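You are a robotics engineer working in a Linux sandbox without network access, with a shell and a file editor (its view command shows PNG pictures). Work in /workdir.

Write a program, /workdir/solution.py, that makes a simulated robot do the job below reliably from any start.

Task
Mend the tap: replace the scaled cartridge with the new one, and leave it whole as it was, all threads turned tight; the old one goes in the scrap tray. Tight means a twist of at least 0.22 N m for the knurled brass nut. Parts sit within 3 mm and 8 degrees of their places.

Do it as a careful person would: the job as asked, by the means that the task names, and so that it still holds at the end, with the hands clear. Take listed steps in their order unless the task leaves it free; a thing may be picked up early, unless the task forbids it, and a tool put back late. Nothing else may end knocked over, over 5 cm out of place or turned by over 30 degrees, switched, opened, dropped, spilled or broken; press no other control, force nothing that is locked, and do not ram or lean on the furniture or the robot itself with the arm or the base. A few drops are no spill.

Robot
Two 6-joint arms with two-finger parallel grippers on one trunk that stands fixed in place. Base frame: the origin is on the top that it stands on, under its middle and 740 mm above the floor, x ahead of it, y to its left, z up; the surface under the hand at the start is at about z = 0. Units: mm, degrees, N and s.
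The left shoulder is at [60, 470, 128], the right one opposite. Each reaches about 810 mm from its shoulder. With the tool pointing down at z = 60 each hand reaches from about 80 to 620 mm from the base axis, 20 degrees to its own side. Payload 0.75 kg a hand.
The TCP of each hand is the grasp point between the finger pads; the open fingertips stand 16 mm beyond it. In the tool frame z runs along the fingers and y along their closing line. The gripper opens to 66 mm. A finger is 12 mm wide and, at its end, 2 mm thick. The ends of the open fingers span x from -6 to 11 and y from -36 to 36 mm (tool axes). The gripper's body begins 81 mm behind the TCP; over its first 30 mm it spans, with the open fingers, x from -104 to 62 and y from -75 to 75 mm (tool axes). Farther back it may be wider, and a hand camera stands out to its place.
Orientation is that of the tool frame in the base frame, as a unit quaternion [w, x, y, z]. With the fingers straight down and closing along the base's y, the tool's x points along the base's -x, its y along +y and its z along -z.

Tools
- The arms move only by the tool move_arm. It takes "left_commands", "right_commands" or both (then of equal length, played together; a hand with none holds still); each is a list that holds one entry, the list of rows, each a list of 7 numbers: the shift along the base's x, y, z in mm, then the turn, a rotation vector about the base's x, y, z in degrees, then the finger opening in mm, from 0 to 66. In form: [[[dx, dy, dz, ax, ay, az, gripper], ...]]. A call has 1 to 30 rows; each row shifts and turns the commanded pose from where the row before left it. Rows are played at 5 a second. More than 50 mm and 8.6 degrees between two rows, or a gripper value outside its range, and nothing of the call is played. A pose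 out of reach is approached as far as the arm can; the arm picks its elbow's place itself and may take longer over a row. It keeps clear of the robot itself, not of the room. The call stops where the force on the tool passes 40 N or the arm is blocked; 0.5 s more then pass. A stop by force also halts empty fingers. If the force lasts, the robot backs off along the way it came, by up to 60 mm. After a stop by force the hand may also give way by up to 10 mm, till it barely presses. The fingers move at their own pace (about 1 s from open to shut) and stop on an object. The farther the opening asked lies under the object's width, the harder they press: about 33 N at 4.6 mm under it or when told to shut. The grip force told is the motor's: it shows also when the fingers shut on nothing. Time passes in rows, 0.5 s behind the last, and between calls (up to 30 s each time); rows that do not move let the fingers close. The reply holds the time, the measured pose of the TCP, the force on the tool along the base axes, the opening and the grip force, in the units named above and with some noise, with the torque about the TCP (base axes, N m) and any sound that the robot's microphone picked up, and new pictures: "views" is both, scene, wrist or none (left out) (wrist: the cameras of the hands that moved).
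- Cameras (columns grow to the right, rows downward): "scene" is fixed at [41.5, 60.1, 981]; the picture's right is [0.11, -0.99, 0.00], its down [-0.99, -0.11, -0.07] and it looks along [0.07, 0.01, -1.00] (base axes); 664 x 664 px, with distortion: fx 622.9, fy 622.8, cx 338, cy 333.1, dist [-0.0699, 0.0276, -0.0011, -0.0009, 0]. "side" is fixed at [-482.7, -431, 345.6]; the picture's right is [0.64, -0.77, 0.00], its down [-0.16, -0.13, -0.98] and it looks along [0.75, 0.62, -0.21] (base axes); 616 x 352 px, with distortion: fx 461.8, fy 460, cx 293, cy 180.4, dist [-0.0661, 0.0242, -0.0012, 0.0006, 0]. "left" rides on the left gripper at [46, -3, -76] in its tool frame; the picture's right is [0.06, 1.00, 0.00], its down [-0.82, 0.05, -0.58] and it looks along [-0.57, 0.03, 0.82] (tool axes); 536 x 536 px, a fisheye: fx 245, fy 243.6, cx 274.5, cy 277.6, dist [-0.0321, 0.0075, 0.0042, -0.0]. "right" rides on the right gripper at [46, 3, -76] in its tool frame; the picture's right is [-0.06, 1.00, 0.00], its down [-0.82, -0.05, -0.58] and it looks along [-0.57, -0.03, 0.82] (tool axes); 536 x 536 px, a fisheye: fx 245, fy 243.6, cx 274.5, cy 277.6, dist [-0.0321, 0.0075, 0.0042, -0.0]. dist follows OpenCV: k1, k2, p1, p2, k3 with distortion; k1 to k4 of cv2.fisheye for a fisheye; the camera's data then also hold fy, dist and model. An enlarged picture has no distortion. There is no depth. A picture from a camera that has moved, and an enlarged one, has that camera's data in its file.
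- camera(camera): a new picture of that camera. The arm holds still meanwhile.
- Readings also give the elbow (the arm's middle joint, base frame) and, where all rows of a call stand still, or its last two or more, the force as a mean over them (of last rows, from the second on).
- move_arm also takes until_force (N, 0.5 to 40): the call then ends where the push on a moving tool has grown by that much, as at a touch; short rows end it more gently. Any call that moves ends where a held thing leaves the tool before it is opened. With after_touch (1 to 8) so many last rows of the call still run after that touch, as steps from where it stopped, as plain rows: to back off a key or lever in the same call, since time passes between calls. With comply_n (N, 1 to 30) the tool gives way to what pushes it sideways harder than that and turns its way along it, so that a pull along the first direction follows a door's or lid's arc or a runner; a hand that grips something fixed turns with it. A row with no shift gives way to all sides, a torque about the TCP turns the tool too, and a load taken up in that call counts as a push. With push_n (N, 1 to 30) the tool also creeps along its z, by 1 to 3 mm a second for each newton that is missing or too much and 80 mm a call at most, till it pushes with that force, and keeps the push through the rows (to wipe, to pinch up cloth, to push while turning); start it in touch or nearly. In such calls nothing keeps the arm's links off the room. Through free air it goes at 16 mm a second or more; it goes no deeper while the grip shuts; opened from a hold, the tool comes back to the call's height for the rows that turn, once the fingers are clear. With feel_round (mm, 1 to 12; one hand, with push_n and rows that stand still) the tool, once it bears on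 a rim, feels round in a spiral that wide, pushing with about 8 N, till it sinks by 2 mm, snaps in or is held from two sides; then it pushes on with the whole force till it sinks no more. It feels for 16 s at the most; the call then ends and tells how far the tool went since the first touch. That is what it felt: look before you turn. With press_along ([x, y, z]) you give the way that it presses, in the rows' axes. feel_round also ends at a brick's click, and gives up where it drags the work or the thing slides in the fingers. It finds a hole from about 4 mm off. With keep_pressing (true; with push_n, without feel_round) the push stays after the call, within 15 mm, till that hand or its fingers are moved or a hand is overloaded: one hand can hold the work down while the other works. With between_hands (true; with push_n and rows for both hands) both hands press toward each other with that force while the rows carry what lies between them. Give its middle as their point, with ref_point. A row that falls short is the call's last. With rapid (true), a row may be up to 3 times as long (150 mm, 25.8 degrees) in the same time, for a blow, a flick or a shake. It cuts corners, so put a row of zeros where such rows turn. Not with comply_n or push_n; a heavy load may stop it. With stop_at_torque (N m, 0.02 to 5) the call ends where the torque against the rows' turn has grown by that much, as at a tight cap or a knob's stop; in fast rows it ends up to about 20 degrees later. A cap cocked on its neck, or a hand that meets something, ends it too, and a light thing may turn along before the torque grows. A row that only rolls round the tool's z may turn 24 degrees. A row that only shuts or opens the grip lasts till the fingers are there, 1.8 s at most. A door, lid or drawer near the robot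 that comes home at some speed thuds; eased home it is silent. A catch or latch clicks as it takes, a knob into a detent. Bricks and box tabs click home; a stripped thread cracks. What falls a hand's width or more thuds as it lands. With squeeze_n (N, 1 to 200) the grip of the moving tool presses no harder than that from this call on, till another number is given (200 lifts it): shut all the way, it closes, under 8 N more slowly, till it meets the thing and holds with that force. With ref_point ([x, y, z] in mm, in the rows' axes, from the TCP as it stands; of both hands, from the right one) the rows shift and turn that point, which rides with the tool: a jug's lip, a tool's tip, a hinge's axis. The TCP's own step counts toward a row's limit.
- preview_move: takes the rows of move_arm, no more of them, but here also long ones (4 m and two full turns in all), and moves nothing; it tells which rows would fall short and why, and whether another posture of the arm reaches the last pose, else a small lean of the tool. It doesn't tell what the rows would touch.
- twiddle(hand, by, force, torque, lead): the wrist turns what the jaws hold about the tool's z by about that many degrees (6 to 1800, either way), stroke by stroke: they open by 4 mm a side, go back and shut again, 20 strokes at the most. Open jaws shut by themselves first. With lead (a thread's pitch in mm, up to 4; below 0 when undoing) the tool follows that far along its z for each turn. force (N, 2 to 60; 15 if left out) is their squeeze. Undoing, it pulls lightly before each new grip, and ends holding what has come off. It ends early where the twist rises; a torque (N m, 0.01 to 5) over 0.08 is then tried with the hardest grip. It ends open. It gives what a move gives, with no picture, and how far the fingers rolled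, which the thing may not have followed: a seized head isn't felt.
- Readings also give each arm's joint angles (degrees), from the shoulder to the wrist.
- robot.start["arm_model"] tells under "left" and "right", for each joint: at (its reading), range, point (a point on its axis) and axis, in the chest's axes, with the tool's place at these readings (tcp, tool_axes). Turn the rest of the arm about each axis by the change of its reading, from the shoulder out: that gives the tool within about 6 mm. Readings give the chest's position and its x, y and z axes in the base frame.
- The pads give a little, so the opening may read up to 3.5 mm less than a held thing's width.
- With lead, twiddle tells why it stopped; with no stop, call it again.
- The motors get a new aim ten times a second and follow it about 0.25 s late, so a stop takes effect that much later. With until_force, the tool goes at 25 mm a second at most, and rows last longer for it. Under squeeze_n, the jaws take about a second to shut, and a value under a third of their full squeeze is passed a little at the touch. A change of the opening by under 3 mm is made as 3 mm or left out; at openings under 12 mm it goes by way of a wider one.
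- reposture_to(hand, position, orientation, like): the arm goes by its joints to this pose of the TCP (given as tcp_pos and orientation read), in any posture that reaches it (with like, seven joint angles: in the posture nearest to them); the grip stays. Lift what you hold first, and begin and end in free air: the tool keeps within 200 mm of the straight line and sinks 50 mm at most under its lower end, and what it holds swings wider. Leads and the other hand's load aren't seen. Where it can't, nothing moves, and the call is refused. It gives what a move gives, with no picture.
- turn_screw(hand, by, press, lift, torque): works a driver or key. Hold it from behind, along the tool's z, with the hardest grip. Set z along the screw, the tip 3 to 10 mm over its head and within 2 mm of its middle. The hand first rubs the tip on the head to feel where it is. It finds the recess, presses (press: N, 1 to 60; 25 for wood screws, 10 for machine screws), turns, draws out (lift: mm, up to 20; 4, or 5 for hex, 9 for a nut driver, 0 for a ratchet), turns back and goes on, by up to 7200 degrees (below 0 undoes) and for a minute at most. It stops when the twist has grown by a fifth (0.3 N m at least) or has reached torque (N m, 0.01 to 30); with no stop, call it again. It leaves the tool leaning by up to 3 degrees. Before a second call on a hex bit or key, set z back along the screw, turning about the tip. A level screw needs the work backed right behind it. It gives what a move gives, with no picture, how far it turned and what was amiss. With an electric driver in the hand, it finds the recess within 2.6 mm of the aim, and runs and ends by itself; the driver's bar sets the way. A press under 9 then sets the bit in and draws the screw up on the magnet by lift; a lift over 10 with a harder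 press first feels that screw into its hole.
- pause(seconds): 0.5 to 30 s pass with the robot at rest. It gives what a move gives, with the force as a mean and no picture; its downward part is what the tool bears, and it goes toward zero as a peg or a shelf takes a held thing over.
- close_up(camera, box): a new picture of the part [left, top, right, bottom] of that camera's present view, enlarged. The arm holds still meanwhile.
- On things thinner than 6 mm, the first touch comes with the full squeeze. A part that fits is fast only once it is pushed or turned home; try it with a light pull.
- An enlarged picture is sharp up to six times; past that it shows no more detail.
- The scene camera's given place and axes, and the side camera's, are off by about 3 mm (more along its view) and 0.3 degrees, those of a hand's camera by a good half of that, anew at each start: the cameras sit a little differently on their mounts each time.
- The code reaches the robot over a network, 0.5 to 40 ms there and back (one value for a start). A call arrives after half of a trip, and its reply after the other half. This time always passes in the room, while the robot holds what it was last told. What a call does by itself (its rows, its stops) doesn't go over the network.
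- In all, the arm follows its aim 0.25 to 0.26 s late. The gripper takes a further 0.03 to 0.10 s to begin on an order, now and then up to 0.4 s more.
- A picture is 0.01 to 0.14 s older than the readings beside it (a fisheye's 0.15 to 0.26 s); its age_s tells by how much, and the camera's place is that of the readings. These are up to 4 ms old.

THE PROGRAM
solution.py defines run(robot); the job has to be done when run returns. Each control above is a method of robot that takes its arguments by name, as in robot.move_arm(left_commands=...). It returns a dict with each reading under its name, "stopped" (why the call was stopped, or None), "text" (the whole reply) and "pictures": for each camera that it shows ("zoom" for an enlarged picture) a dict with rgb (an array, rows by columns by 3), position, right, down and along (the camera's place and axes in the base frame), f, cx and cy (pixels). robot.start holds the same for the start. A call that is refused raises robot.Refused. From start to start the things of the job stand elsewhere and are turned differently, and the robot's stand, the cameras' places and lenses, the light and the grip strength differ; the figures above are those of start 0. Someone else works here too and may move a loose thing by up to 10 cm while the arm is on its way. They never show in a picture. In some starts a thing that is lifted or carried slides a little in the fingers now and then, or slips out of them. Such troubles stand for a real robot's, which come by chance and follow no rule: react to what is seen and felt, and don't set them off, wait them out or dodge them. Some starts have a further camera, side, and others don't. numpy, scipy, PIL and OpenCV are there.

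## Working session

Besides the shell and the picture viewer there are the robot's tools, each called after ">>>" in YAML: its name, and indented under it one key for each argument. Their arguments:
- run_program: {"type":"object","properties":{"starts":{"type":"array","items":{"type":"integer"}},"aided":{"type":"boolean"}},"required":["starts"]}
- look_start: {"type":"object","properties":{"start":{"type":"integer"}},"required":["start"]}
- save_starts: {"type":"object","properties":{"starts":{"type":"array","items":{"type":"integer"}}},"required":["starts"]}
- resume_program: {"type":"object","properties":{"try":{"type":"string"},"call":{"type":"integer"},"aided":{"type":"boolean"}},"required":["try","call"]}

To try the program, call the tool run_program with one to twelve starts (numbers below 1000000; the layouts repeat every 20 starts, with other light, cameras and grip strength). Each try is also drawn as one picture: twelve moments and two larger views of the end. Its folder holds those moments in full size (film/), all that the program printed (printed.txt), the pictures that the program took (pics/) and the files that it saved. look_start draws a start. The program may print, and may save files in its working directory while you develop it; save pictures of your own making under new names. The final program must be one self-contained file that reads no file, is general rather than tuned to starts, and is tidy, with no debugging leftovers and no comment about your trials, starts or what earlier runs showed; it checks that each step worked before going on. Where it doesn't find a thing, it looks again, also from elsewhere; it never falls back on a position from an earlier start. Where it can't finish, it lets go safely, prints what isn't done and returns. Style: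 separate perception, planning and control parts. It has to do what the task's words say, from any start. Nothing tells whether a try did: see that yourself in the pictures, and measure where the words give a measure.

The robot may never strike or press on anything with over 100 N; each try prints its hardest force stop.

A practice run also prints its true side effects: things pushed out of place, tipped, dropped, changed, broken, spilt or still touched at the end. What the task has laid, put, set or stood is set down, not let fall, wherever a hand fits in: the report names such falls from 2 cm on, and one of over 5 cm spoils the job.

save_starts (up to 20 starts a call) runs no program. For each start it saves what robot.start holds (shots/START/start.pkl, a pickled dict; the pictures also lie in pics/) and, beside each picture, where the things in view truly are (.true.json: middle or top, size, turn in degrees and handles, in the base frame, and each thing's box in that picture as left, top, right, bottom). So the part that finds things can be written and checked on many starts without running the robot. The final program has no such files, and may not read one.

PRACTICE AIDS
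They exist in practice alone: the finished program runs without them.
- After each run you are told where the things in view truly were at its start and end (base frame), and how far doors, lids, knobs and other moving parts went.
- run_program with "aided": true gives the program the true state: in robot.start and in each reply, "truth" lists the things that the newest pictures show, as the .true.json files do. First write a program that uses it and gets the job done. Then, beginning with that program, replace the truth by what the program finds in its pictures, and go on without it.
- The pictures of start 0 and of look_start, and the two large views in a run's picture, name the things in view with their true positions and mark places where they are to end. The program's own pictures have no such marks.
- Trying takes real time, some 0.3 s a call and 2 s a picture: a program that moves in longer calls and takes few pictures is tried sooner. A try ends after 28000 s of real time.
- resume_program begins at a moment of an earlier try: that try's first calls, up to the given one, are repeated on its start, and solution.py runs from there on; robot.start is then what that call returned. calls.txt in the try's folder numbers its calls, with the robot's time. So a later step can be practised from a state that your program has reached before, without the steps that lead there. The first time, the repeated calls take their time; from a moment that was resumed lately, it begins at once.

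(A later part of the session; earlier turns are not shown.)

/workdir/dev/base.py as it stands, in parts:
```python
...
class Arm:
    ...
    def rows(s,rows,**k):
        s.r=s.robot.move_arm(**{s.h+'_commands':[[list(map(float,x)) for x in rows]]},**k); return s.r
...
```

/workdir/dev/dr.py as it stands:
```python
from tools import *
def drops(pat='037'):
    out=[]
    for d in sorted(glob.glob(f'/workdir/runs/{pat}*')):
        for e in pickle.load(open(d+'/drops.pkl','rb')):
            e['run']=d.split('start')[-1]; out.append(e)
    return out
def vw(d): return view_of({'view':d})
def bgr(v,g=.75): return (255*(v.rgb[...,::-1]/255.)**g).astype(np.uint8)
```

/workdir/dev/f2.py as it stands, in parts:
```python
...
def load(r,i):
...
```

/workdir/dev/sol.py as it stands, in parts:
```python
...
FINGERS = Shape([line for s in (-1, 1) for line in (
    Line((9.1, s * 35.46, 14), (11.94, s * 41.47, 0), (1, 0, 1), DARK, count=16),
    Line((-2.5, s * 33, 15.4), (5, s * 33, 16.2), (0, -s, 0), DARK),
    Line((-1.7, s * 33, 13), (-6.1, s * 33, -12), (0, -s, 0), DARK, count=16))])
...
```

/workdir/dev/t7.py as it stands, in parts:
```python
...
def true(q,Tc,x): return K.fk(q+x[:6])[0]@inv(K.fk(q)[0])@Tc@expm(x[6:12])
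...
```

```bash
cd /workdir; cat dev/dbg.py; head -40 runs/050_start101/log.txt; echo ......; tail -50 runs/050_start92/log.txt; cat dev/sheet.py
```

```text
import pickle as _pk, os as _os, time as _time, sys as _sys
np.set_printoptions(precision=1,suppress=True,linewidth=170)
_N={}; _LOG=[]; _ST={'robot':None,'truth':None,'t':0,'calls':0,'n':0}
for _k,_v in list(globals().items()):
    if isinstance(_v,Part): _N[id(_v.shape)]=_N[id(_v.contour)]=_v.name
    elif isinstance(_v,Shape): _N[id(_v)]=_k
def _overlay(view,shape,placed,hid,txt):
    im=(255*(view.rgb[...,::-1]/255.)**.8).astype(np.uint8).copy()
    if shape is not None and placed is not None:
        tc=inverse(view.pose)@placed; P=shape.outline(inverse(tc)[:3,3],[(o,inverse(w)@placed) for o,w in hid])[0]; L=carry(tc,P); L=L[view.shows(L)]
        for u in view.pixels(L): cv2.circle(im,tuple(np.round(u*8).astype(int).tolist()),9,(255,0,255),-1,cv2.LINE_AA,3)
    elif placed is not None:
        u=view.pixels(carry(inverse(view.pose),placed[:3,3])); cv2.circle(im,tuple(np.clip(u,-999,999).astype(int).tolist()),8,(255,0,255),1)
    cv2.putText(im,txt,(4,40),0,.7,(0,255,255),2); _os.makedirs('dbg',exist_ok=True); cv2.imwrite(f"dbg/{_ST['n']:03d}.jpg",im); _ST['n']+=1
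def _vd(view): return dict(rgb=cv2.imencode('.png',view.rgb)[1],**{k:v for k,v in view.__dict__.items() if k not in('rgb','smooth','chroma','shares')})
def _tr(name):
    key={'new cartridge':'cartridge','scaled cartridge':'scaled','dome cover':'dome'}.get(name,name)
    for t in _ST['truth'] or []:
        if 'centre' in t and (t['name']==key if key=='cartridge' else key in t['name'] and key!='tap'): return f" true {t['centre'][:2]} z{t['foot_top_z'][0]} y{t['yaw']} t{t['tilt']}"
    return ''
def _p(M): return f"{M[:3,3]} y{yaw_of(M):.1f} t{tilt_of(M):.1f}"
_match=match
def match(view,shape,guess,cov,hiders=()):
    m=_match(view,shape,guess,cov,hiders); name=_N.get(id(shape),'tap')
    print(f"   #{_ST['n']} t{_ST['t']:.0f} match {name} s{m.support:.2f} {_p(m.pose)} d{six(inverse(guess)@m.pose)}{_tr(name)}")
    _LOG.append(dict(n=_ST['n'],kind='match',name=name,view=_vd(view),guess=guess,cov=cov,pose=m.pose,support=m.support,hiders=[(_N.get(id(s)),p) for s,p in hiders],truth=_ST['truth'],by=_sys._getframe(1).f_code.co_name))
    _overlay(view,shape,m.pose,hiders,f"{name} {m.support:.2f}"); return m
_search=search
def search(view,thing,centre,reach,*a,**k):
    s,p=_search(view,thing,centre,reach,*a,**k)
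    print(f"   #{_ST['n']} t{_ST['t']:.0f} search {thing.name} ({view.lens},{reach}) s{s:.2f} {p is not None and _p(p)}{_tr(thing.name)}")
    _LOG.append(dict(n=_ST['n'],kind='search',name=thing.name,view=_vd(view),centre=centre,reach=reach,pose=p,score=s,truth=_ST['truth']))
    _overlay(view,None,p,(),f"{thing.name} {s:.2f}"); return s,p
_find=Likeness.find
def _dfind(self,on_tap):
    s,p=_find(self,on_tap)
    print(f"   #{_ST['n']} t{_ST['t']:.0f} !! likeness {self.part.name} at {self.point} s{s:.2f} mid{carry(p,self.part.middle)} t{tilt_of(p):.0f}{_tr(self.part.name)}")
    _LOG.append(dict(n=_ST['n'],kind='likeness',name=self.part.name,views=[_vd(v) for v in self.views],point=self.point,pose=p,score=s,hiders=[(_N.get(id(a)),b) for a,b in self.hiders],truth=_ST['truth']))
    _overlay(self.views[0],self.part.contour,p,self.hiders,f"like {self.part.name} {s:.2f}"); return s,p
Likeness.find=_dfind
_swing=Crew.swing_in
def _dswing(self,hand,ways):
    t=_swing(self,hand,ways); print(f"    c{_ST['calls']} t{_ST['t']:.0f} !! swing_in {hand.side} "+('NONE' if t is None else f"{t[:3,3]} y{yaw_of(t):.0f} lean{lean_of(t):.0f}"+(f" left{tilt_of(t@hand.held):.0f}" if hand.load else ''))); return t
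Crew.swing_in=_dswing
_can=Hand.can_follow
def _dcan(self,poses):
    r=_can(self,poses)
    if not r: print('    !! preview:',_REC[-1][1]['text'][:200])
    return r
Hand.can_follow=_dcan
_lug=find_lug
def find_lug(view,placed):
    r=_lug(view,placed); print(f"   lug {r is not None and yaw_of(r):.0f}{_tr('new cartridge')}"); return r
_cal=Arm.calibrate
def _calibrate(self,view,seen,tap,dev):
    p=_cal(self,view,seen,tap,dev); r,into,w=self.sightings[-1]
    res=[carry(into@inverse(self.forward(r+self.offsets)@self.mount)@p,[0,0,110])-[0,0,110] for r,into,w in self.sightings]
    print('   cal',self.offsets,six(inverse(self.given_mount)@self.finger_mount)[:3],six(inverse(self.finger_mount)@self.mount)[:3],_p(p),'res',res[-1],f'{np.abs(res).max():.1f}'); return p
Arm.calibrate=_calibrate
def _wrap(cls,name):
    f=getattr(cls,name)
    def g(self,*a,**k):
        c=_ST['calls']
        try: return f(self,*a,**k)
        finally:
            ex=f" under {(self.pose@self.held)[:3,3]}" if self.load else ''
            if name=='settle': ex=f" miss {step_between(self.pose,a[0])}"
            print(f"    c{_ST['calls']} {name}{[round(float(x),1) for x in a if np.isscalar(x)] or ''} x{_ST['calls']-c} {self.pose[:3,3]} y{yaw_of(self.pose):.0f} o{self.opening} M{-self.torque:.2f}{ex}")
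    setattr(cls,name,g)
for _n in('settle','touch_down','stir','roll','set_fingers'): _wrap(Hand,_n)
def _pack(rep):
    rep=dict(rep); rep['pictures']={k:{**p,'rgb':cv2.imencode('.png',p['rgb'])[1]} for k,p in (rep.get('pictures') or {}).items()}; return rep
def _unpack(rep):
    rep=dict(rep); rep['pictures']={k:{**p,'rgb':cv2.imdecode(p['rgb'],1)} for k,p in rep['pictures'].items()}; return rep
_REC=[]
class _Robot:
    def __init__(s,r):
        s.r=r; s.start=r.start; s.Refused=r.Refused; s.old=[]; s.f=open('trace.txt','w',buffering=1)
        if _RESUME:
            s.old=_pk.load(open(_RESUME[0],'rb'))[:_RESUME[1]+1]; s.start=_unpack(s.old[0][1])
            if s.old[-1][0]=='move_arm': s.old[-1]=('move_arm',_pack({**s.old[-1][1],**r.start,'pictures':{}}))
        _REC.append(('start',_pack(s.start)))
    def __getattr__(s,n):
        def f(**k):
            _ST['calls']+=1; c=_ST['calls']
            if c<len(s.old):
                assert s.old[c][0]==n,(c,n,s.old[c][0]); rep=_unpack(s.old[c][1])
            else: rep=getattr(s.r,n)(**k)
            _REC.append((n,_pack(rep))); _ST['t']=rep.get('time',_ST['t'])
            if rep.get('pictures'): _ST['truth']=rep.get('truth')
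            o={a:b for a,b in k.items() if 'commands' not in a}
            for h in('left','right'):
                if h+'_commands' in k and n=='move_arm':
                    R=np.array(k[h+'_commands'][0]); print(f"c{c} t{_ST['t']} {h[0]} n{len(R)} {R.sum(0)[:6]} w{R[-1,6]:.0f} {o or ''} -> {np.array(rep[h+'_tcp_pos'])} F{np.array(rep[h+'_wrist_force'])} Mz{rep[h+'_wrist_torque'][2]} o{rep[h+'_opening']} {rep.get('stopped') or ''} {rep.get('heard') or ''}",file=s.f)
            if rep.get('stopped') or rep.get('heard'): print(f"    c{c} t{_ST['t']} !! {rep.get('stopped')} / {rep.get('heard')}",o)
            return rep
        return f
_run=run
def run(robot):
    out=_sys.stdout; _sys.stdout=open('log.txt','w',buffering=1)
    try: _run(_Robot(robot))
    except Exception:
        import traceback; traceback.print_exc(file=_sys.stdout)
    finally:
        _sys.stdout=out; _pk.dump(_LOG,open('log.pkl','wb')); _pk.dump(_REC,open('replies.pkl','wb'))
        L=open('log.txt').read().splitlines(); S=[l for l in L if not l.startswith('   ') and (l.startswith(' ') or not l.startswith(('take','fit','put','find','move')))]
        print('\n'.join(S[-12:]))
find the things
   #0 t7 search leaflet (radial,330) s0.92 [332.7  98.    0. ] y-96.0 t0.0
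   #1 t7 search tap (radial,420) s0.84 [120.   0.   0.] y-0.0 t0.0
   #2 t7 search scrap tray (radial,420) s0.99 [  70.  -245.7    0. ] y124.0 t0.0
   #3 t7 search new cartridge (radial,420) s0.87 [250.  -23.8   0. ] y-0.0 t0.0
   #4 t15 match FINGERS s0.75 [-2.5 -0.7  0.6] y0.1 t0.1 d[-2.5 -0.7  0.6  0.  -0.1  0.1]
   #5 t15 search tap (fisheye,80) s0.64 [108. -20.   0.] y-174.0 t0.0
   #6 t15 match BOARD s0.68 [109.1 -25.6   9.4] y-176.8 t3.9 d[-0.5  5.7  9.4  0.5 -3.9 -2.8]
   #7 t15 match tap s0.65 [109.1 -27.6   6.3] y-176.6 t3.5 d[-0.1  1.9 -3.1  2.5  2.2  0.1]
   cal [ 2.5  1.3 -1.8  0.   3.9 27. ] [ 0.7 -1.5 -1.9] [-0.2 -0.  -0.1] [157.5   9.1   0. ] y-151.7 t0.0 res [ 0.2 -0.2  0.2] 0.2
   #8 t18 match tap s0.22 [154.8  14.8   1.5] y-152.8 t1.0 d[-0.3 -6.3  1.5 -0.2 -0.9 -1.1]
   #9 t22 match tap s0.18 [160.    8.9  -2.4] y-151.9 t0.5 d[-2.1  1.3 -2.4  0.3  0.4 -0.1]
   #10 t26 match tap s0.18 [158.8  12.5  -1. ] y-152.0 t0.5 d[-2.8 -2.4 -1.   0.   0.5 -0.3]
take off the lever
   #11 t30 match lever s0.14 [157.7  10.7 117.4] y-152.3 t0.2 d[-1.  -1.3  0.4  0.   0.2 -0.5]
   #12 t30 match lever s0.14 [158.2  10.2 117.3] y-153.6 t1.7 d[-1.1 -0.6  0.3  1.6  0.7 -1.9]
   #13 t30 match lever s0.16 [158.2  11.5 119.7] y-154.1 t2.1 d[-1.8 -1.8 -2.3  0.2  2.1 -2.4]
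   #14 t30 match lever s0.13 [158.3   9.8 125.2] y-151.1 t1.3 d[-1.1 -0.2 -1.8  1.2 -0.5  0.6]
   #15 t30 match lever s0.13 [158.9  12.3 131.4] y-154.6 t2.2 d[-2.8 -2.2 -0.6  1.9  1.3 -2.8]
   #16 t30 match lever s0.14 [159.5  13.5 138.8] y-152.4 t2.4 d[-3.9 -3.   1.8  1.   2.2 -0.6]
  the lever does not show on the tap
    c18 set_fingers[60.6] x1 [158.1   9.3 186.3] y-62 o60.9 M-0.05
    c20 set_fingers[80.9] x1 [158.5   9.2 188.8] y-62 o66.0 M-0.02
   #17 t36 match lever s0.09 [156.7   8.8 117.7] y-150.9 t0.0 d[ 0.8 -0.1  0.7  0.  -0.   0.8]
   #18 t36 match lever s0.11 [155.4   9.5 117.5] y-149.6 t1.6 d[ 1.7 -1.3  0.5  1.3  0.9  2.2]
   #19 t36 match lever s0.11 [160.1   9.6 120.9] y-151.9 t2.3 d[-2.5  0.8 -1.1  2.1 -0.9 -0.2]
   #20 t36 match lever s0.12 [155.3   7.5 126.2] y-159.2 t1.5 d[ 2.7  0.4 -0.8  0.  -1.5 -7.5]
   #21 t36 match lever s0.10 [155.2   9.2 135.3] y-153.1 t0.4 d[ 2.  -1.2  3.3 -0.4 -0.1 -1.4]
   #22 t36 match lever s0.12 [155.7   8.1 137.3] y-150.3 t1.4 d[ 2.   0.   0.3  0.  -1.4  1.4]
   #23 t53 !! likeness lever at [157.5   9.1 100. ] s0.05 mid[116.7 -30.9 156.8] t64
   #24 t78 !! likeness lever at [157.5   9.1  20. ] s0.02 mid[127.2 -33.7  19.1] t93
   #25 t108 match FINGERS s0.83 [-0.4 -1.8 -0.7] y0.0 t0.2 d[-0.4 -1.8 -0.7  0.1 -0.   0. ]
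   #26 t108 search tap (fisheye,80) s0.81 [125.5   9.1   0. ] y-6.0 t0.0
   #27 t108 match BOARD s0.89 [127.1   9.8   4.3] y-3.2 t0.9 d[ 1.5  0.9  4.3 -0.8 -0.2  2.8]
   #28 t108 match tap s0.65 [127.   10.7   2.4] y-3.1 t1.3 d[-0.1  0.9 -2.   2.1 -0.2  0.1]
   cal [  8.1  41.5 -61.7   1.6  10.7 153.4] [ 1.5 -0.8  0.2] [ 1.6 -2.  -4.6] [157.5   9.1   0. ] y-151.7 t0.0 res [ -3.5 -15.   14.1] 15.0
   #29 t110 match tap s0.27 [152.4   3.7   2.5] y-148.1 t0.8 d[ 7.   2.3  2.5  0.4 -0.7  3.6]
   #30 t112 match tap s0.11 [156.5   9.2  -0.3] y-150.9 t1.1 d[ 0.8 -0.6 -0.3 -0.6  1.   0.9]
   #31 t113 match tap s0.10 [159.6   9.    0.9] y-151.8 t0.7 d[-1.8  1.1  0.9 -0.2  0.7 -0. ]
   #32 t115 !! likeness lever at [ 209.5 -178.9   20. ] s0.02 mid[ 229.5 -142.2   22. ] t163
......
    c252 set_fingers[76.0] x1 [456.5 416.1  40.4] y-10 o65.8 M0.04
   #87 t466 !! likeness ring at [449.6 412.7  20. ] s0.31 mid[456.4 416.7   6. ] t6
   #88 t481 search ring (None,25) s0.99 [457.2 417.3   0. ] y-0.0 t0.0
   #89 t481 match ring s0.83 [457.8 416.7  -1.2] y-100.4 t0.1 d[ 0.5  0.7 -1.2  0.1  0.1  0. ]
    c261 t481 !! swing_in left NONE
    c261 t481 !! swing_in right NONE
  no hand can get at the ring
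    c262 set_fingers[56.0] x1 [455.1 416.1  41.8] y-10 o56.0 M0.02
    c264 set_fingers[76.0] x1 [454.7 416.3  41.4] y-10 o65.8 M0.05
   #90 t504 !! likeness ring at [449.8 412.7  20. ] s0.30 mid[455.8 416.7   6. ] t6
   #91 t520 search ring (None,25) s0.98 [456.7 416.2   0. ] y-0.0 t0.0
   #92 t520 match ring s0.82 [457.8 416.8  -1.4] y-99.0 t0.1 d[-0.7  0.9 -1.4  0.1  0.1  0. ]
    c273 t520 !! swing_in left NONE
    c273 t520 !! swing_in right NONE
  no hand can get at the ring
    c274 set_fingers[56.0] x1 [454.9 415.2  37.8] y-10 o56.0 M0.02
    c276 set_fingers[76.0] x1 [453.5 416.   37.9] y-10 o65.8 M0.00
   #93 t542 !! likeness ring at [449.8 412.8  20. ] s0.30 mid[456.5 416.8   5.3] t8
   #94 t555 search ring (None,25) s0.99 [457.2 417.2   0. ] y-0.0 t0.0
   #95 t555 match ring s0.83 [457.6 416.7  -1.2] y-104.4 t0.2 d[ 0.5  0.5 -1.2 -0.   0.2  0. ]
    c285 t555 !! swing_in left NONE
    c285 t555 !! swing_in right NONE
  no hand can get at the ring
    c286 set_fingers[56.0] x1 [459.3 416.5  41.6] y-10 o56.0 M-0.03
    c288 set_fingers[76.0] x1 [458.2 417.2  41.6] y-10 o65.8 M-0.05
   #96 t575 !! likeness ring at [449.6 412.7  20. ] s0.29 mid[456.8 416.7   4.7] t14
   #97 t588 search ring (None,25) s1.00 [456.9 416.8   0. ] y-0.0 t0.0
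   #98 t588 match ring s0.81 [457.7 416.8  -1.1] y-114.2 t0.2 d[-0.3  0.7 -1.1  0.   0.2  0. ]
    c297 t588 !! swing_in left NONE
    c297 t588 !! swing_in right NONE
  no hand can get at the ring
    c298 set_fingers[56.0] x1 [458.1 416.9  40.8] y-10 o56.0 M-0.00
    c300 set_fingers[76.0] x1 [457.1 417.4  40.4] y-10 o65.8 M-0.00
   #99 t608 !! likeness ring at [449.7 412.8  20. ] s0.30 mid[456.7 417.3   6.3] t4
   #100 t621 search ring (None,25) s0.99 [456.7 416.2   0. ] y-0.0 t0.0
   #101 t621 match ring s0.82 [457.8 416.8  -1. ] y-175.5 t0.2 d[-1.2 -0.5 -1.  -0.1  0.2 -0. ]
    c309 t621 !! swing_in left NONE
    c309 t621 !! swing_in right NONE
  no hand can get at the ring
    c310 set_fingers[56.0] x1 [454.5 414.6  42.3] y-10 o56.0 M0.09
    c312 set_fingers[76.0] x1 [453.3 415.3  41.9] y-10 o65.8 M0.07
   #102 t641 !! likeness ring at [449.8 412.8  20. ] s0.30 mid[455.8 417.5   6. ] t4
   #103 t653 search ring (None,25) s1.00 [456.5 416.9   0. ] y-0.0 t0.0
   #104 t653 match ring s0.81 [457.7 416.6  -1.3] y-121.8 t0.2 d[-0.4  1.1 -1.3  0.1  0.2  0. ]
    c321 t653 !! swing_in left NONE
    c321 t653 !! swing_in right NONE
  no hand can get at the ring
Stopped: it went wrong again and again. Not done: fit the ring; fit the nut; fit the dome cover; fit the lever; move the hands clear.
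    c322 set_fingers[56.0] x1 [454.8 417.   39.8] y-10 o56.0 M0.05
    c324 set_fingers[76.0] x1 [453.1 417.5  39.8] y-10 o65.8 M0.01
import sys,glob,os; sys.path.insert(0,'/workdir'); import mont
d=glob.glob(f'/workdir/runs/{sys.argv[1]}*')[0]; n=[]
for a in sys.argv[4:]:
    n+=list(range(int(a.split('-')[0]),int(a.split('-')[-1])+1))
f=[f'{d}/dbg/{i:03d}.jpg' for i in n]; f=[x for x in f if os.path.exists(x)]
if os.path.exists('/workdir/view/b.png'): os.remove('/workdir/view/b.png')
mont.montage(f,'/workdir/view/b.png',int(sys.argv[2]),int(sys.argv[3]))
```

```bash
cd /workdir; grep -v '^    c' runs/050_start92/log.txt | head -95 | cut -c1-170; python - <<'E'
import json
for t in json.load(open('shots/12/pics/000_scene.true.json'))['things']: print(t)
E
```

```text
find the things
   #0 t4 search leaflet (radial,330) s0.93 [367.3 141.3   0. ] y-96.0 t0.0
   #1 t4 search tap (radial,420) s0.76 [168. 100.   0.] y-0.0 t0.0
   #2 t4 search scrap tray (radial,420) s0.99 [ 110.3 -143.     0. ] y112.0 t0.0
   #3 t4 search new cartridge (radial,420) s0.84 [280.8 151.2   0. ] y-0.0 t0.0
   #4 t11 match FINGERS s0.89 [-0.6 -2.1  1.1] y0.1 t0.0 d[-0.6 -2.1  1.1 -0.   0.   0.1]
   #5 t11 search tap (fisheye,80) s0.60 [176. 100.   0.] y-0.0 t0.0
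   #6 t11 match BOARD s0.74 [177.9  97.8   2.9] y2.6 t1.5 d[ 1.9 -2.2  2.9  1.4  0.4  2.6]
   #7 t11 match tap s0.66 [178.2  97.    0.8] y2.5 t0.5 d[ 0.3 -0.8 -2.1 -1.8 -0.7 -0.1]
   cal [ 0.8 -0.3  0.2  0.2  0.5 -0.5] [ 2.1  0.3 -1.2] [-0. -0. -0.] [168.8  99.3   0. ] y1.2 t0.0 res [-0.  0.  0.] 0.0
   #8 t13 match tap s0.77 [168.9  99.4   0.1] y1.1 t0.1 d[ 0.1  0.   0.1  0.1  0.1 -0. ]
   cal [ 0.8 -0.6  0.5  0.2  0.5 -0.7] [ 2.1  0.3 -1.2] [-0. -0.  0.] [168.6 100.3   0. ] y0.9 t0.0 res [-0.1  0.  -0. ] 0.1
   #9 t17 match tap s0.78 [162.3  99.    1.5] y1.1 t0.3 d[-6.3 -1.3  1.5 -0.3 -0.1  0.1]
   cal [-0.1  0.  -0.   0.2  0.6 -3. ] [ 2.1  0.3 -1.2] [-0.5 -0.1 -0. ] [168.4  98.5   0. ] y-0.5 t0.0 res [ 0.2 -0.3 -0.1] 0.5
   #10 t22 match tap s0.81 [170.   99.1   0.3] y-0.4 t0.4 d[ 1.5  0.6  0.3  0.1 -0.4  0.1]
   cal [-0.1  0.   0.   0.3  0.6 -2.7] [ 2.1  0.3 -1.2] [-0.6 -0.1  0. ] [168.2  98.8   0. ] y-0.1 t0.0 res [ 0.1 -0.1 -0.2] 0.7
take off the lever
   #11 t24 match lever s0.75 [167.9  99.3 116.9] y-0.7 t0.2 d[-0.3  0.5 -0.1 -0.1  0.1 -0.6]
   #12 t34 search scrap tray (radial,130) s0.99 [ 110.3 -143.     0. ] y112.0 t0.0
   #13 t34 search new cartridge (radial,130) s0.00 [191.2 182.    0. ] y-0.0 t0.0
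   #14 t38 match lever s0.80 [ 41.5 178.8  29.1] y-19.6 t0.6 d[-0.4  1.3  1.1  0.2 -0.6  0.5]
   #15 t49 search lever (None,25) s0.92 [ 37.8 180.9   0. ] y-20.0 t0.0
   #16 t49 match lever s0.76 [ 39.4 182.4   0.7] y-20.1 t0.1 d[ 1.   1.9  0.7 -0.   0.1 -0.1]
take off the dome cover
   #17 t53 match dome cover s0.84 [168.1  99.   57.5] y-0.1 t0.0 d[-0.1  0.2 -0.5  0.  -0.   0. ]
   #18 t64 search scrap tray (radial,130) s0.99 [ 110.3 -143.     0. ] y112.0 t0.0
   #19 t64 search new cartridge (radial,130) s0.00 [191.2 180.6   0. ] y-0.0 t0.0
   #20 t68 match dome cover s0.77 [260.4 259.   27. ] y29.8 t0.8 d[-0.6  0.6  0.4 -0.2 -0.4  0. ]
   #21 t78 search dome cover (None,25) s0.73 [255.8 263.3   0. ] y-0.0 t0.0
   #22 t78 match dome cover s0.81 [258.3 261.9  -0.3] y29.8 t0.1 d[ 1.4 -2.4 -0.3  0.  -0.   0. ]
take off the nut
   #23 t83 match nut s0.80 [167.9  98.8  70.8] y-0.1 t0.2 d[-0.3  0.  -1.2 -0.2 -0.1  0. ]
   #24 t161 search scrap tray (radial,130) s0.99 [ 110.3 -143.     0. ] y112.0 t0.0
   #25 t161 search new cartridge (radial,130) s0.00 [191.2 182.    0. ] y-0.0 t0.0
   #26 t167 match nut s0.83 [307.2 379.7  32. ] y164.0 t1.1 d[-2.6 -0.5  2.5 -0.2  0.2 -0. ]
   #27 t178 search nut (None,25) s0.76 [299.4 380.6   0. ] y-0.0 t0.0
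   #28 t178 match nut s0.77 [301.1 379.9  -0.2] y164.4 t0.1 d[-1.8  0.2 -0.2 -0.1  0.   0. ]
take off the ring
   #29 t183 match ring s0.84 [168.2  98.3  89.3] y-0.1 t0.1 d[ 0.  -0.5 -0.7 -0.1 -0.  -0. ]
   #30 t190 match scaled cartridge s0.72 [167.6  98.5  48.3] y-0.1 t0.1 d[-0.6 -0.3  0.3 -0.1  0.1  0.1]
   #31 t193 search scrap tray (radial,130) s0.99 [ 110.3 -143.     0. ] y112.0 t0.0
   #32 t193 search new cartridge (radial,130) s0.00 [191.2 182.    0. ] y-0.0 t0.0
   #33 t199 match ring s0.86 [378.3 418.9  23.7] y100.2 t3.0 d[-0.9  0.9 -0.7 -2.3 -1.1  0. ]
   #34 t210 search ring (None,25) s1.00 [384.  419.1   0. ] y-0.0 t0.0
   #35 t210 match ring s0.82 [384.1 419.6  -0.3] y100.3 t0.4 d[ 0.4 -0.2 -0.3 -0.2 -0.3 -0. ]
put the scaled cartridge into the scrap tray
   #36 t210 search scrap tray (radial,130) s0.99 [ 110.3 -143.     0. ] y112.0 t0.0
   #37 t210 search new cartridge (radial,130) s0.85 [280.8 151.2   0. ] y-0.0 t0.0
   #38 t217 match scaled cartridge s0.70 [168.1  99.3  48.1] y0.6 t0.1 d[ 0.4  0.8 -0.3  0.1 -0.1  0.7]
   #39 t226 search scrap tray (radial,130) s0.99 [ 110.3 -143.     0. ] y112.0 t0.0
   #40 t226 search new cartridge (radial,130) s0.00 [191.2 182.    0. ] y-0.0 t0.0
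   #41 t229 match scaled cartridge s0.77 [221.3 -40.3  23.4] y0.3 t0.3 d[-0.5 -0.5  0.4 -0.2 -0.1  0.1]
   #42 t239 search scaled cartridge (None,25) s0.82 [220.9 -39.1   0. ] y-0.0 t0.0
   #43 t239 match scaled cartridge s0.75 [220.6 -40.3  -0. ] y-0.9 t0.2 d[-0.3 -1.2 -0.  -0.2 -0.1 -1.2]
   #44 t239 match scaled cartridge s0.74 [220.6 -40.3  -0.1] y0.6 t0.1 d[ -0.9  -0.9  -0.1  -0.1   0.  -29.8]
   #45 t239 match scaled cartridge s0.75 [220.6 -40.3  -0. ] y-2.0 t0.1 d[ 0.3 -1.2 -0.  -0.1 -0.1 27.6]
   #46 t253 match FINGERS s0.90 [-1.5  1.5 -0.8] y0.1 t0.0 d[-1.5  1.5 -0.8 -0.  -0.   0.1]
   #47 t253 search tap (fisheye,80) s0.90 [184.2  94.8   0. ] y-0.0 t0.0
   #48 t253 match BOARD s0.91 [183.5  98.6  -0.2] y-3.1 t2.5 d[-0.7  3.8 -0.2 -2.2 -1.2 -3.1]
   #49 t253 match tap s0.70 [183.7  98.8  -1.8] y-3.0 t1.3 d[ 0.2  0.3 -1.6  1.2  0.4  0.1]
   cal [ 0.2 -2.1  3.1  0.9 -1.7 -2.5] [-1.7 -1.6 -0.1] [-0.  -0.1 -0. ] [168.2  98.8   0. ] y-0.1 t0.0 res [-0.  -0.3 -0.1] 0.3
   #50 t255 match tap s0.62 [168.2  94.8  -1.2] y-0.1 t0.8 d[-0.1 -4.  -1.2 -0.8  0.3  0. ]
   cal [ 0.3 -1.2  1.3  0.8 -0.4 -2.3] [-1.7 -1.6 -0.1] [ 0.1 -0.5  0. ] [168.2  98.8   0. ] y-0.1 t0.0 res [-0.6 -0.5 -0.2] 1.3
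   #51 t258 search scaled cartridge (None,25) s0.86 [219.2 -41.7  -0. ] y-0.0 t0.0
   #52 t258 match scaled cartridge s0.71 [219.7 -40.1   1.1] y0.4 t0.3 d[ 0.5  1.6  1.2  0.2 -0.3  1.3]
   #53 t258 match scaled cartridge s0.69 [219.7 -40.1   1.1] y2.6 t0.4 d[  1.2   1.2   1.2   0.1  -0.4 -26.6]
   #54 t258 match scaled cartridge s0.70 [219.7 -40.1   1.1] y-1.1 t0.3 d[-0.4  1.6  1.2  0.3 -0.2 29.7]
   #55 t269 search scrap tray (fisheye,130) s0.71 [ 110.3 -146.7    0. ] y112.0 t0.0
   #56 t269 match scaled cartridge s0.73 [ 109.7 -141.9   61. ] y-9.5 t0.7 d[-0.1 -1.8  1.   0.1 -0.  -0. ]
   #57 t281 search scaled cartridge (None,25) s0.86 [ 110.9 -147.1    4. ] y-0.0 t0.0
   #58 t281 match scaled cartridge s0.70 [ 111.1 -146.     3.5] y-8.5 t0.4 d[-0.   1.2 -0.5  0.3 -0.3  1. ]
   #59 t281 match scaled cartridge s0.56 [ 110.9 -146.     3.6] y3.0 t0.4 d[  0.3   1.1  -0.4   0.3   0.2 -17.5]
   #60 t281 match scaled cartridge s0.69 [ 111.2 -146.     3.4] y-10.3 t0.3 d[-0.6  1.  -0.6  0.3 -0.2 29.2]
fit the new cartridge
   #61 t294 search new cartridge (None,25) s0.81 [280.8 149.8   0. ] y-0.0 t0.0
   #62 t294 match new cartridge s0.58 [281.2 149.1  -1.2] y8.9 t0.5 d[ 0.4 -0.7 -1.2 -0.4  0.3  8.9]
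   #63 t294 match new cartridge s0.77 [281.3 149.5  -0.5] y34.1 t0.0 d[ 0.3 -0.5 -0.5  0.  -0.   4.1]
   #64 t294 match new cartridge s0.76 [281.3 149.6  -0.6] y-55.3 t0.1 d[  0.6   0.   -0.6   0.1   0.1 -25.3]
   lug 0
   #65 t298 search new cartridge (None,25) s0.84 [279.9 149.5  -0.5] y-0.0 t0.0
   #66 t298 match new cartridge s0.70 [281.4 150.1  -0.7] y34.5 t0.2 d[ 1.5 -0.3 -0.3  0.1 -0.1  0.4]
   #67 t298 match new cartridge s0.70 [281.4 150.1  -0.7] y35.3 t0.2 d[  1.2  -1.1  -0.3   0.   -0.2 -28.7]
   #68 t298 match new cartridge s0.57 [281.4 150.4  -1.5] y6.3 t0.5 d[ 1.6  0.8 -1.   0.5  0.   2.2]
   lug 34
   #69 t303 search new cartridge (None,25) s0.81 [281.4 150.1  -0.7] y-0.0 t0.0
   #70 t303 match new cartridge s0.76 [281.6 149.3  -0.8] y33.4 t0.1 d[-0.2 -0.8 -0.1 -0.  -0.1 -1.1]
   #71 t303 match new cartridge s0.76 [281.6 149.4  -0.9] y34.5 t0.1 d[ -0.5  -0.5  -0.2   0.1  -0.1 -30. ]
   #72 t303 match new cartridge s0.75 [281.6 149.4  -0.7] y31.9 t0.1 d[ 0.2 -0.8  0.   0.  -0.1 27.4]
   #73 t311 match new cartridge s0.82 [167.4  98.3  99.7] y0.2 t0.3 d[-0.6  0.2  0.1 -0.1  0.   0.3]
   #74 t311 match tap s0.87 [167.9  99.3   1. ] y-0.1 t0.1 d[-0.3  0.5  1.   0.1 -0.  -0. ]
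   cal [-0.1  0.1  0.   0.3  0.6 -2.7] [ 2.1  0.3 -1.2] [-0.5 -0.2  0.1] [168.2  98.8   0. ] y-0.1 t0.0 res [ 0.2 -0.2 -0.7] 0.8
   #75 t338 match new cartridge s0.74 [168.3  99.6  47.9] y-0.4 t0.2 d[ 0.1  0.8 -0.1  0.2  0.  -0.3]
fit the ring
   #76 t344 search ring (None,25) s0.00 [379.3 417.2  -0.3] y-0.0 t0.0
   #77 t344 match ring s0.00 [379.5 417.5  -0.8] y100.3 t0.0 d[ 0.3 -0.3 -0.5  0.  -0.  -0. ]
{'name': 'cartridge', 'centre': [285.0, 149.0, 43.0], 'size': [35.0, 38.0, 86.0], 'yaw': -146.0, 'tilt': 0, 'foot_top_z': [0.0, 86.0], 'box': [227, 319, 248, 346]}
{'name': 'chrome dome cover', 'centre': [171.0, 100.0, 87.0], 'size': [52.0, 52.0, 58.0], 'yaw': -180.0, 'tilt': 0, 'foot_top_z': [58.0, 116.0], 'box': [254, 356, 286, 390]}
{'name': 'chrome tap lever', 'centre': [171.0, 132.0, 135.0], 'size': [40.0, 104.0, 37.0], 'yaw': 180.0, 'tilt': 0, 'foot_top_z': [117.0, 154.0], 'box': [218, 351, 280, 376]}
{'name': 'scrap tray', 'top': [112.0, -143.0, 4.0], 'size': [136.0, 96.0], 'yaw': -68.0}
{'name': 'tap leaflet', 'centre': [468.0, 133.0, 133.0], 'size': [420.0, 193.0, 265.0], 'yaw': -95.0, 'tilt': 0, 'foot_top_z': [0.0, 265.0], 'box': [100, 147, 340, 308]}
```

```bash
cd /workdir; ls runs/050_start92 runs/050_start92/film; python dev/sheet.py 050_start92 3 500 0 83 84 85 86 87
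```

```text
runs/050_start92:
calls.txt
dbg
film
film.png
log.pkl
log.txt
pics
printed.txt
replies.pkl
solution.py
trace.txt

runs/050_start92/film:
00_0s.png
01_34s.png
02_70s.png
03_107s.png
04_161s.png
05_210s.png
06_314s.png
07_417s.png
08_489s.png
09_535s.png
10_602s.png
11_666s.png
```

View /workdir/view/b.png

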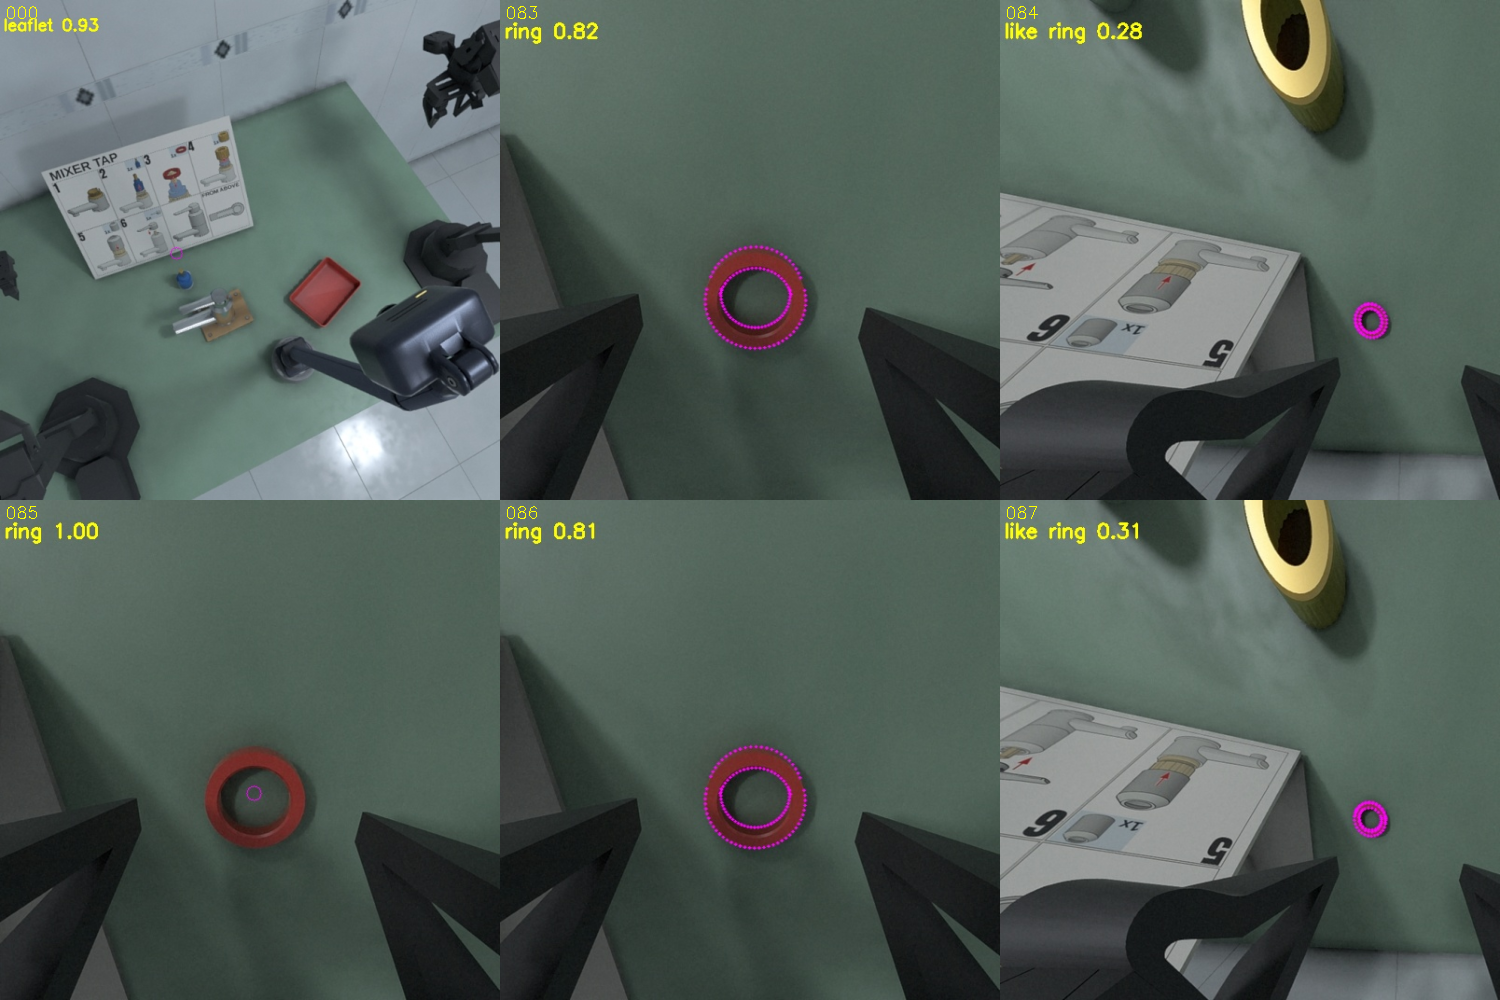

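```bash
cd /workdir; grep -v '^    c' runs/050_start92/log.txt | sed -n 95,115p | cut -c1-170; sed -n 1,75p src/c1_shapes.py | head -0; grep -n "class Block" -A32 src/c1_shapes.py
```

```text
   #77 t344 match ring s0.00 [379.5 417.5  -0.8] y100.3 t0.0 d[ 0.3 -0.3 -0.5  0.  -0.  -0. ]
  the ring does not stand where it was
   #78 t362 !! likeness ring at [448.1 415.6  20. ] s0.31 mid[456.6 416.3   7. ] t6
   #79 t377 search ring (None,25) s1.00 [456.6 416.6   0. ] y-0.0 t0.0
   #80 t377 match ring s0.83 [457.6 416.9  -1. ] y6.1 t0.1 d[ 1.   0.1 -1.   0.  -0.1  0. ]
  no hand can get at the ring
   #81 t398 !! likeness ring at [449.6 412.9  20. ] s0.29 mid[456.6 415.9   6. ] t10
   #82 t412 search ring (None,25) s0.99 [457.2 417.3   0. ] y-0.0 t0.0
   #83 t412 match ring s0.82 [457.8 416.7  -1.2] y-7.4 t0.2 d[ 0.7 -0.5 -1.2  0.1 -0.2  0. ]
  no hand can get at the ring
   #84 t432 !! likeness ring at [449.8 412.7  20. ] s0.28 mid[456.8 415.7   6.3] t17
   #85 t446 search ring (None,25) s1.00 [456.3 416.7   0. ] y-0.0 t0.0
   #86 t446 match ring s0.81 [457.6 416.7  -1.1] y-7.3 t0.1 d[ 1.3  0.2 -1.1  0.1 -0.   0. ]
  no hand can get at the ring
   #87 t466 !! likeness ring at [449.6 412.7  20. ] s0.31 mid[456.4 416.7   6. ] t6
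   #88 t481 search ring (None,25) s0.99 [457.2 417.3   0. ] y-0.0 t0.0
   #89 t481 match ring s0.83 [457.8 416.7  -1.2] y-100.4 t0.1 d[ 0.5  0.7 -1.2  0.1  0.1  0. ]
  no hand can get at the ring
   #90 t504 !! likeness ring at [449.8 412.7  20. ] s0.30 mid[455.8 416.7   6. ] t6
   #91 t520 search ring (None,25) s0.98 [456.7 416.2   0. ] y-0.0 t0.0
   #92 t520 match ring s0.82 [457.8 416.8  -1.4] y-99.0 t0.1 d[-0.7  0.9 -1.4  0.1  0.1  0. ]
162:class Block:
163-    """Room that a thing takes up: a rounded rectangle in plan, and its height."""
164-    top: float
165-    radius: float = 0.0
166-    half_width: float = 0.0
167-    near: float = 0.0
168-    far: float = 0.0
169-    hollow: bool = False  # whether only its outline stands so high
170-    slope: float = 0.0  # if not 0, its near side leans back and rises so steeply
171-
172-    def distance(self, x, y):
173-        aside, beyond = np.abs(x) - self.half_width, np.maximum(self.near - y, y - self.far)
174-        if self.hollow:
175-            return np.abs(np.maximum(aside, beyond)) - self.radius
176-        return np.hypot(np.maximum(aside, 0), np.maximum(beyond, 0)) - self.radius
177-
178-    def heights(self, x, y, margin, base):
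179-        """How high it reaches within `margin` of these points when it stands on `base`."""
180-        ramp = self.slope * (y - self.near + margin) if self.slope else np.inf
181-        return (base + np.minimum(self.top, ramp)) * (self.distance(x, y) < margin)
182-
183-
184-@dataclass(eq=False, repr=False)
185-class Thing:
186-    """A thing on the bench. Its frame stands upright in the middle of its underside."""
187-    name: str
188-    blocks: list
189-    extent: float = 0.0  # its patches lie within this distance of its middle
190-    patches: list = ()
191-    yaws: range = (0,)  # the headings that its patches tell apart
192-
193-
194-@dataclass(eq=False, repr=False)
```

```bash
cd /workdir; cat dev/plan4.py; cat dev/plan3.py | head -40; for d in runs/047_* runs/050_* runs/04[0-6]_*; do [ -f $d/printed.txt ] && grep -l "does not stand where" $d/printed.txt; done
```

```text
from dr import *
from multiprocessing import Pool
import collections
class R:
    def __init__(s,st): s.start=st
def setup(i):
    st=pickle.load(open(f'/workdir/shots/{i}/start.pkl','rb')); b=Bench(); crew=Crew(R(st),b)
    TT=json.load(open(f'/workdir/shots/{i}/pics/000_scene.true.json'))['things']; g=lambda n:[x for x in TT if n in x['name']][0]
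    f=sorted(glob.glob('/workdir/runs/04[1246]_start*')+glob.glob('/workdir/runs/03[3-6]_start*'),reverse=True); f=[d for d in f if int(d.split('start')[-1])%20==i and os.path.exists(d+'/log.pkl')]
    L=pickle.load(open(f[0]+'/log.pkl','rb')); b.scene=view_of(L[0])
    l=g('leaf'); b.places[LEAFLET]=upright(*l['centre'][:2],0,l['yaw'])@upright(y=-96.5+3)
    b.places[TAP]=upright(*g('dome')['centre'][:2]); b.places[TRAY]=upright(*g('tray')['top'][:2],0,g('tray')['yaw'])
    c=[x for x in TT if x['name']=='cartridge']
    if c: b.places[NEW_CARTRIDGE]=upright(*c[0]['centre'][:2],0,c[0]['yaw'])
    hand=crew.nearest(b.places[TAP]); tap=b.places[TAP][:2,3]
    for part in COVERS:
        xy=b.free_spots([hand.arm],part,tap)[0]; held=inverse(upright(z=part.grip,yaw=-90*(part is LEVER))@DOWN)
        yaw=b.best_yaw(hand.arm,xy,part.grip,twist=hand.arm.twist(tap,-90),load=hull(part,held)); b.places[part]=upright(*xy,0,yaw+90)
    return b,crew
def gap(b,part,P):
    pts=carry(P,np.vstack([circle(12)*k.radius+[0,y,0] for k in part.blocks for y in np.arange(k.near,k.far+1,18)]))[:,:2]
    return b.heights(pts,4,{part}).max()==0 and all(np.linalg.norm(pts-s,axis=1).min()>120 for s in([60,470],[60,-470]))
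def one(i):
    b,crew=setup(i); rng=np.random.default_rng(i); out=[]; tap=b.places[TAP]
    for part in (NEW_CARTRIDGE,*COVERS[::-1]):
        P0=b.places.pop(part,None)
        for k in range(0 if P0 is None else 16 if part is RING else 6):
            for _ in range(300):
                P=pose(rng.uniform(50,100)*circle(72)[rng.integers(72)])@P0@upright(yaw=rng.uniform(-30,30))
                if gap(b,part,P): break
            res=None; h=crew.nearest(P); pe=len(b.peepholes(h.arm,np.r_[P[:2,3],20])); b.places[part]=P
            hands=crew.able(P,tap) or crew.able(P)
            if hands:
                y=b.grip_yaw(hands[0].arm,part,True); a=hands[0].arm; r=np.linalg.norm(P[:2,3]-a.shoulder[:2])
                if y is not None and (r>190 or part.grip>70 and r>160 or abs(a.twist(P[:2,3],y))<25 and r>145):
                    try: b.route(a,upright(*tap[:2,3],190,-60*np.sign(a.shoulder[1]))@DOWN,b.hover(part,y),gripper_underside(OPEN),120); res='plain'
                    except NoWay: res='NOROUTE'
            del b.places[part]
            if res is None: res='lean' if any(next(grasps(b,h.arm,part,P),None) is not None for h in crew.hands) else 'NOGRASP'
            if pe<2: res+=' NOPEEP'
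            out.append((part.name,res,i,P0[:2,3].round(),P[:2,3].round(),tap[:2,3]))
        b.fit(part)
    return out
if __name__=='__main__':
    Rr=sum(Pool(2).map(one,range(20),1),[]); print(sorted(collections.Counter(r[:2] for r in Rr).items()))
    for r in Rr:
        if 'NO' in r[1]: print(*r)
from dr import *
from multiprocessing import Pool
def rest(part,tilt,yaw,xy):
    P=upright(*xy,0,yaw)@pose(turn=(0,tilt,0))
    if part is LEVER and tilt==180: P=P@pose(turn=(-6,0,0))
    P[2,3]=-carry(P,part.body)[:,2].min()+(tilt>0); return P
def one(a):
    i,name,t=a; rng=np.random.default_rng(i+t); part=PARTS[name]; b=Bench(); st=pickle.load(open(f'/workdir/shots/{i}/start.pkl','rb')); arms=[Arm(st,s) for s in('left','right')]
    TT=json.load(open(f'/workdir/shots/{i}/pics/000_scene.true.json'))['things']; g=lambda n:[x for x in TT if n in x['name']][0]
    l=g('leaf'); T=upright(*l['centre'][:2],0,l['yaw'])@upright(y=-96.5); err=rng.normal(3,4.5); b.places[LEAFLET]=T@upright(y=err)
    b.places[TAP]=upright(*g('dome')['centre'][:2]); b.places[TRAY]=upright(*g('tray')['top'][:2],0,g('tray')['yaw'])
    x0=carry(inverse(T),b.places[TAP][:3,3])[0]
    P=T@rest(part,t,rng.uniform(0,360),(np.clip(x0+rng.normal(0,70),-190,190),0)); P=T@upright(y=-carry(inverse(T)@P,part.body)[:,1].max()-1)@inverse(T)@P
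    out=f"{i} {name[:4]} {P[:2,3].round()} t{t} err{err:.0f}"
    for arm in sorted(arms,key=lambda a:-a.ceiling(P[:2,3])):
        if t==0:
            b.places[part]=P; y=b.grip_yaw(arm,part,True); del b.places[part]
            if y is not None and arm.ceiling(P[:2,3])>80: return out+' plain'
        w=next(grasps(b,arm,part,P),None)
        if w is not None: return out+f' lean{lean_of(w[-1]):.0f}'
    return out+' NOGRASP'
C=[('ring',0),('nut',0),('nut',90),('dome cover',90),('lever',180),('lever',88),('new cartridge',90)]
A=[(i,*C[(i+k)%7]) for i in range(20) for k in (0,3)]
for r in sorted(Pool(2).map(one,A,1),key=lambda r:r.split()[1]): print(r.replace('. ',' ').replace('.]',']').replace('  ',' '))
runs/047_start82/printed.txt
runs/047_start85/printed.txt
runs/047_start90/printed.txt
runs/050_start92/printed.txt
runs/042_start41/printed.txt
runs/043_start43/printed.txt
runs/046_start70/printed.txt
runs/046_start71/printed.txt
runs/046_start72/printed.txt
runs/046_start73/printed.txt
runs/046_start74/printed.txt
runs/046_start75/printed.txt
runs/046_start76/printed.txt
runs/046_start77/printed.txt
```

```bash
cd /workdir; python - <<'E'
import glob,re,numpy as np,collections
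mx=[];cnt=collections.Counter();rows=[]
for d in sorted(glob.glob('runs/0[345]*')):
    try: L=open(d+'/log.txt').read().splitlines()
    except: continue
    for i,l in enumerate(L):
        if l.startswith('   cal ['):
            o=np.array(l.split('[')[1].split(']')[0].split(),float); mx.append((np.abs(o).max(),d))
        if 'match FINGERS' in l:
            n=0;bad=0
            for m in L[i+1:]:
                if m.startswith('    c'): continue
                if m.startswith('   cal'): n+=1
                elif 'match tap' in m or 'search tap' in m or 'BOARD' in m: bad+= 'match tap' in m
                else: break
            cnt[(n,bad)]+=1
            if n<bad: rows.append((d,n,bad))
print(cnt); print(rows); 
seen={}
for v,d in mx: seen[d]=max(seen.get(d,0),v)
print(sorted(((round(v,1),d[5:]) for d,v in seen.items()),reverse=True)[:12])
E
grep -h "search tap" runs/0[45]*/log.txt | grep fisheye | awk '{print $6, $NF, $(NF-1)}' | sort | head -12; grep -h "search tap (radial" runs/0[345]*/log.txt | awk '{print $6,$(NF-1)}' | sort | head -5
```

```text
Counter({(4, 4): 123, (2, 2): 64, (1, 4): 2, (1, 1): 1, (3, 4): 1})
[('runs/042_start40', 3, 4), ('runs/050_start101', 1, 4), ('runs/050_start101', 1, 4)]
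[(np.float64(153.4), '050_start101'), (np.float64(8.7), '034_start8'), (np.float64(8.1), '041_start28'), (np.float64(6.7), '044_start67'), (np.float64(6.7), '040_start7'), (np.float64(6.7), '037_start7'), (np.float64(6.7), '034_start7'), (np.float64(6.6), '042_start47'), (np.float64(6.6), '041_start27'), (np.float64(6.6), '038_start7'), (np.float64(6.4), '049_start86'), (np.float64(6.1), '042_start40')]
s0.57 t0.0 y-0.0
s0.57 t0.0 y-0.0
s0.58 t0.0 y-0.0
s0.58 t0.0 y-0.0
s0.58 t0.0 y-0.0
s0.58 t0.0 y-0.0
s0.58 t0.0 y-0.0
s0.58 t0.0 y-0.0
s0.59 t0.0 y-0.0
s0.59 t0.0 y-0.0
s0.59 t0.0 y-0.0
s0.59 t0.0 y-0.0
s0.65 y-0.0
s0.65 y-0.0
s0.66 y-0.0
s0.66 y-0.0
s0.67 y-0.0
```

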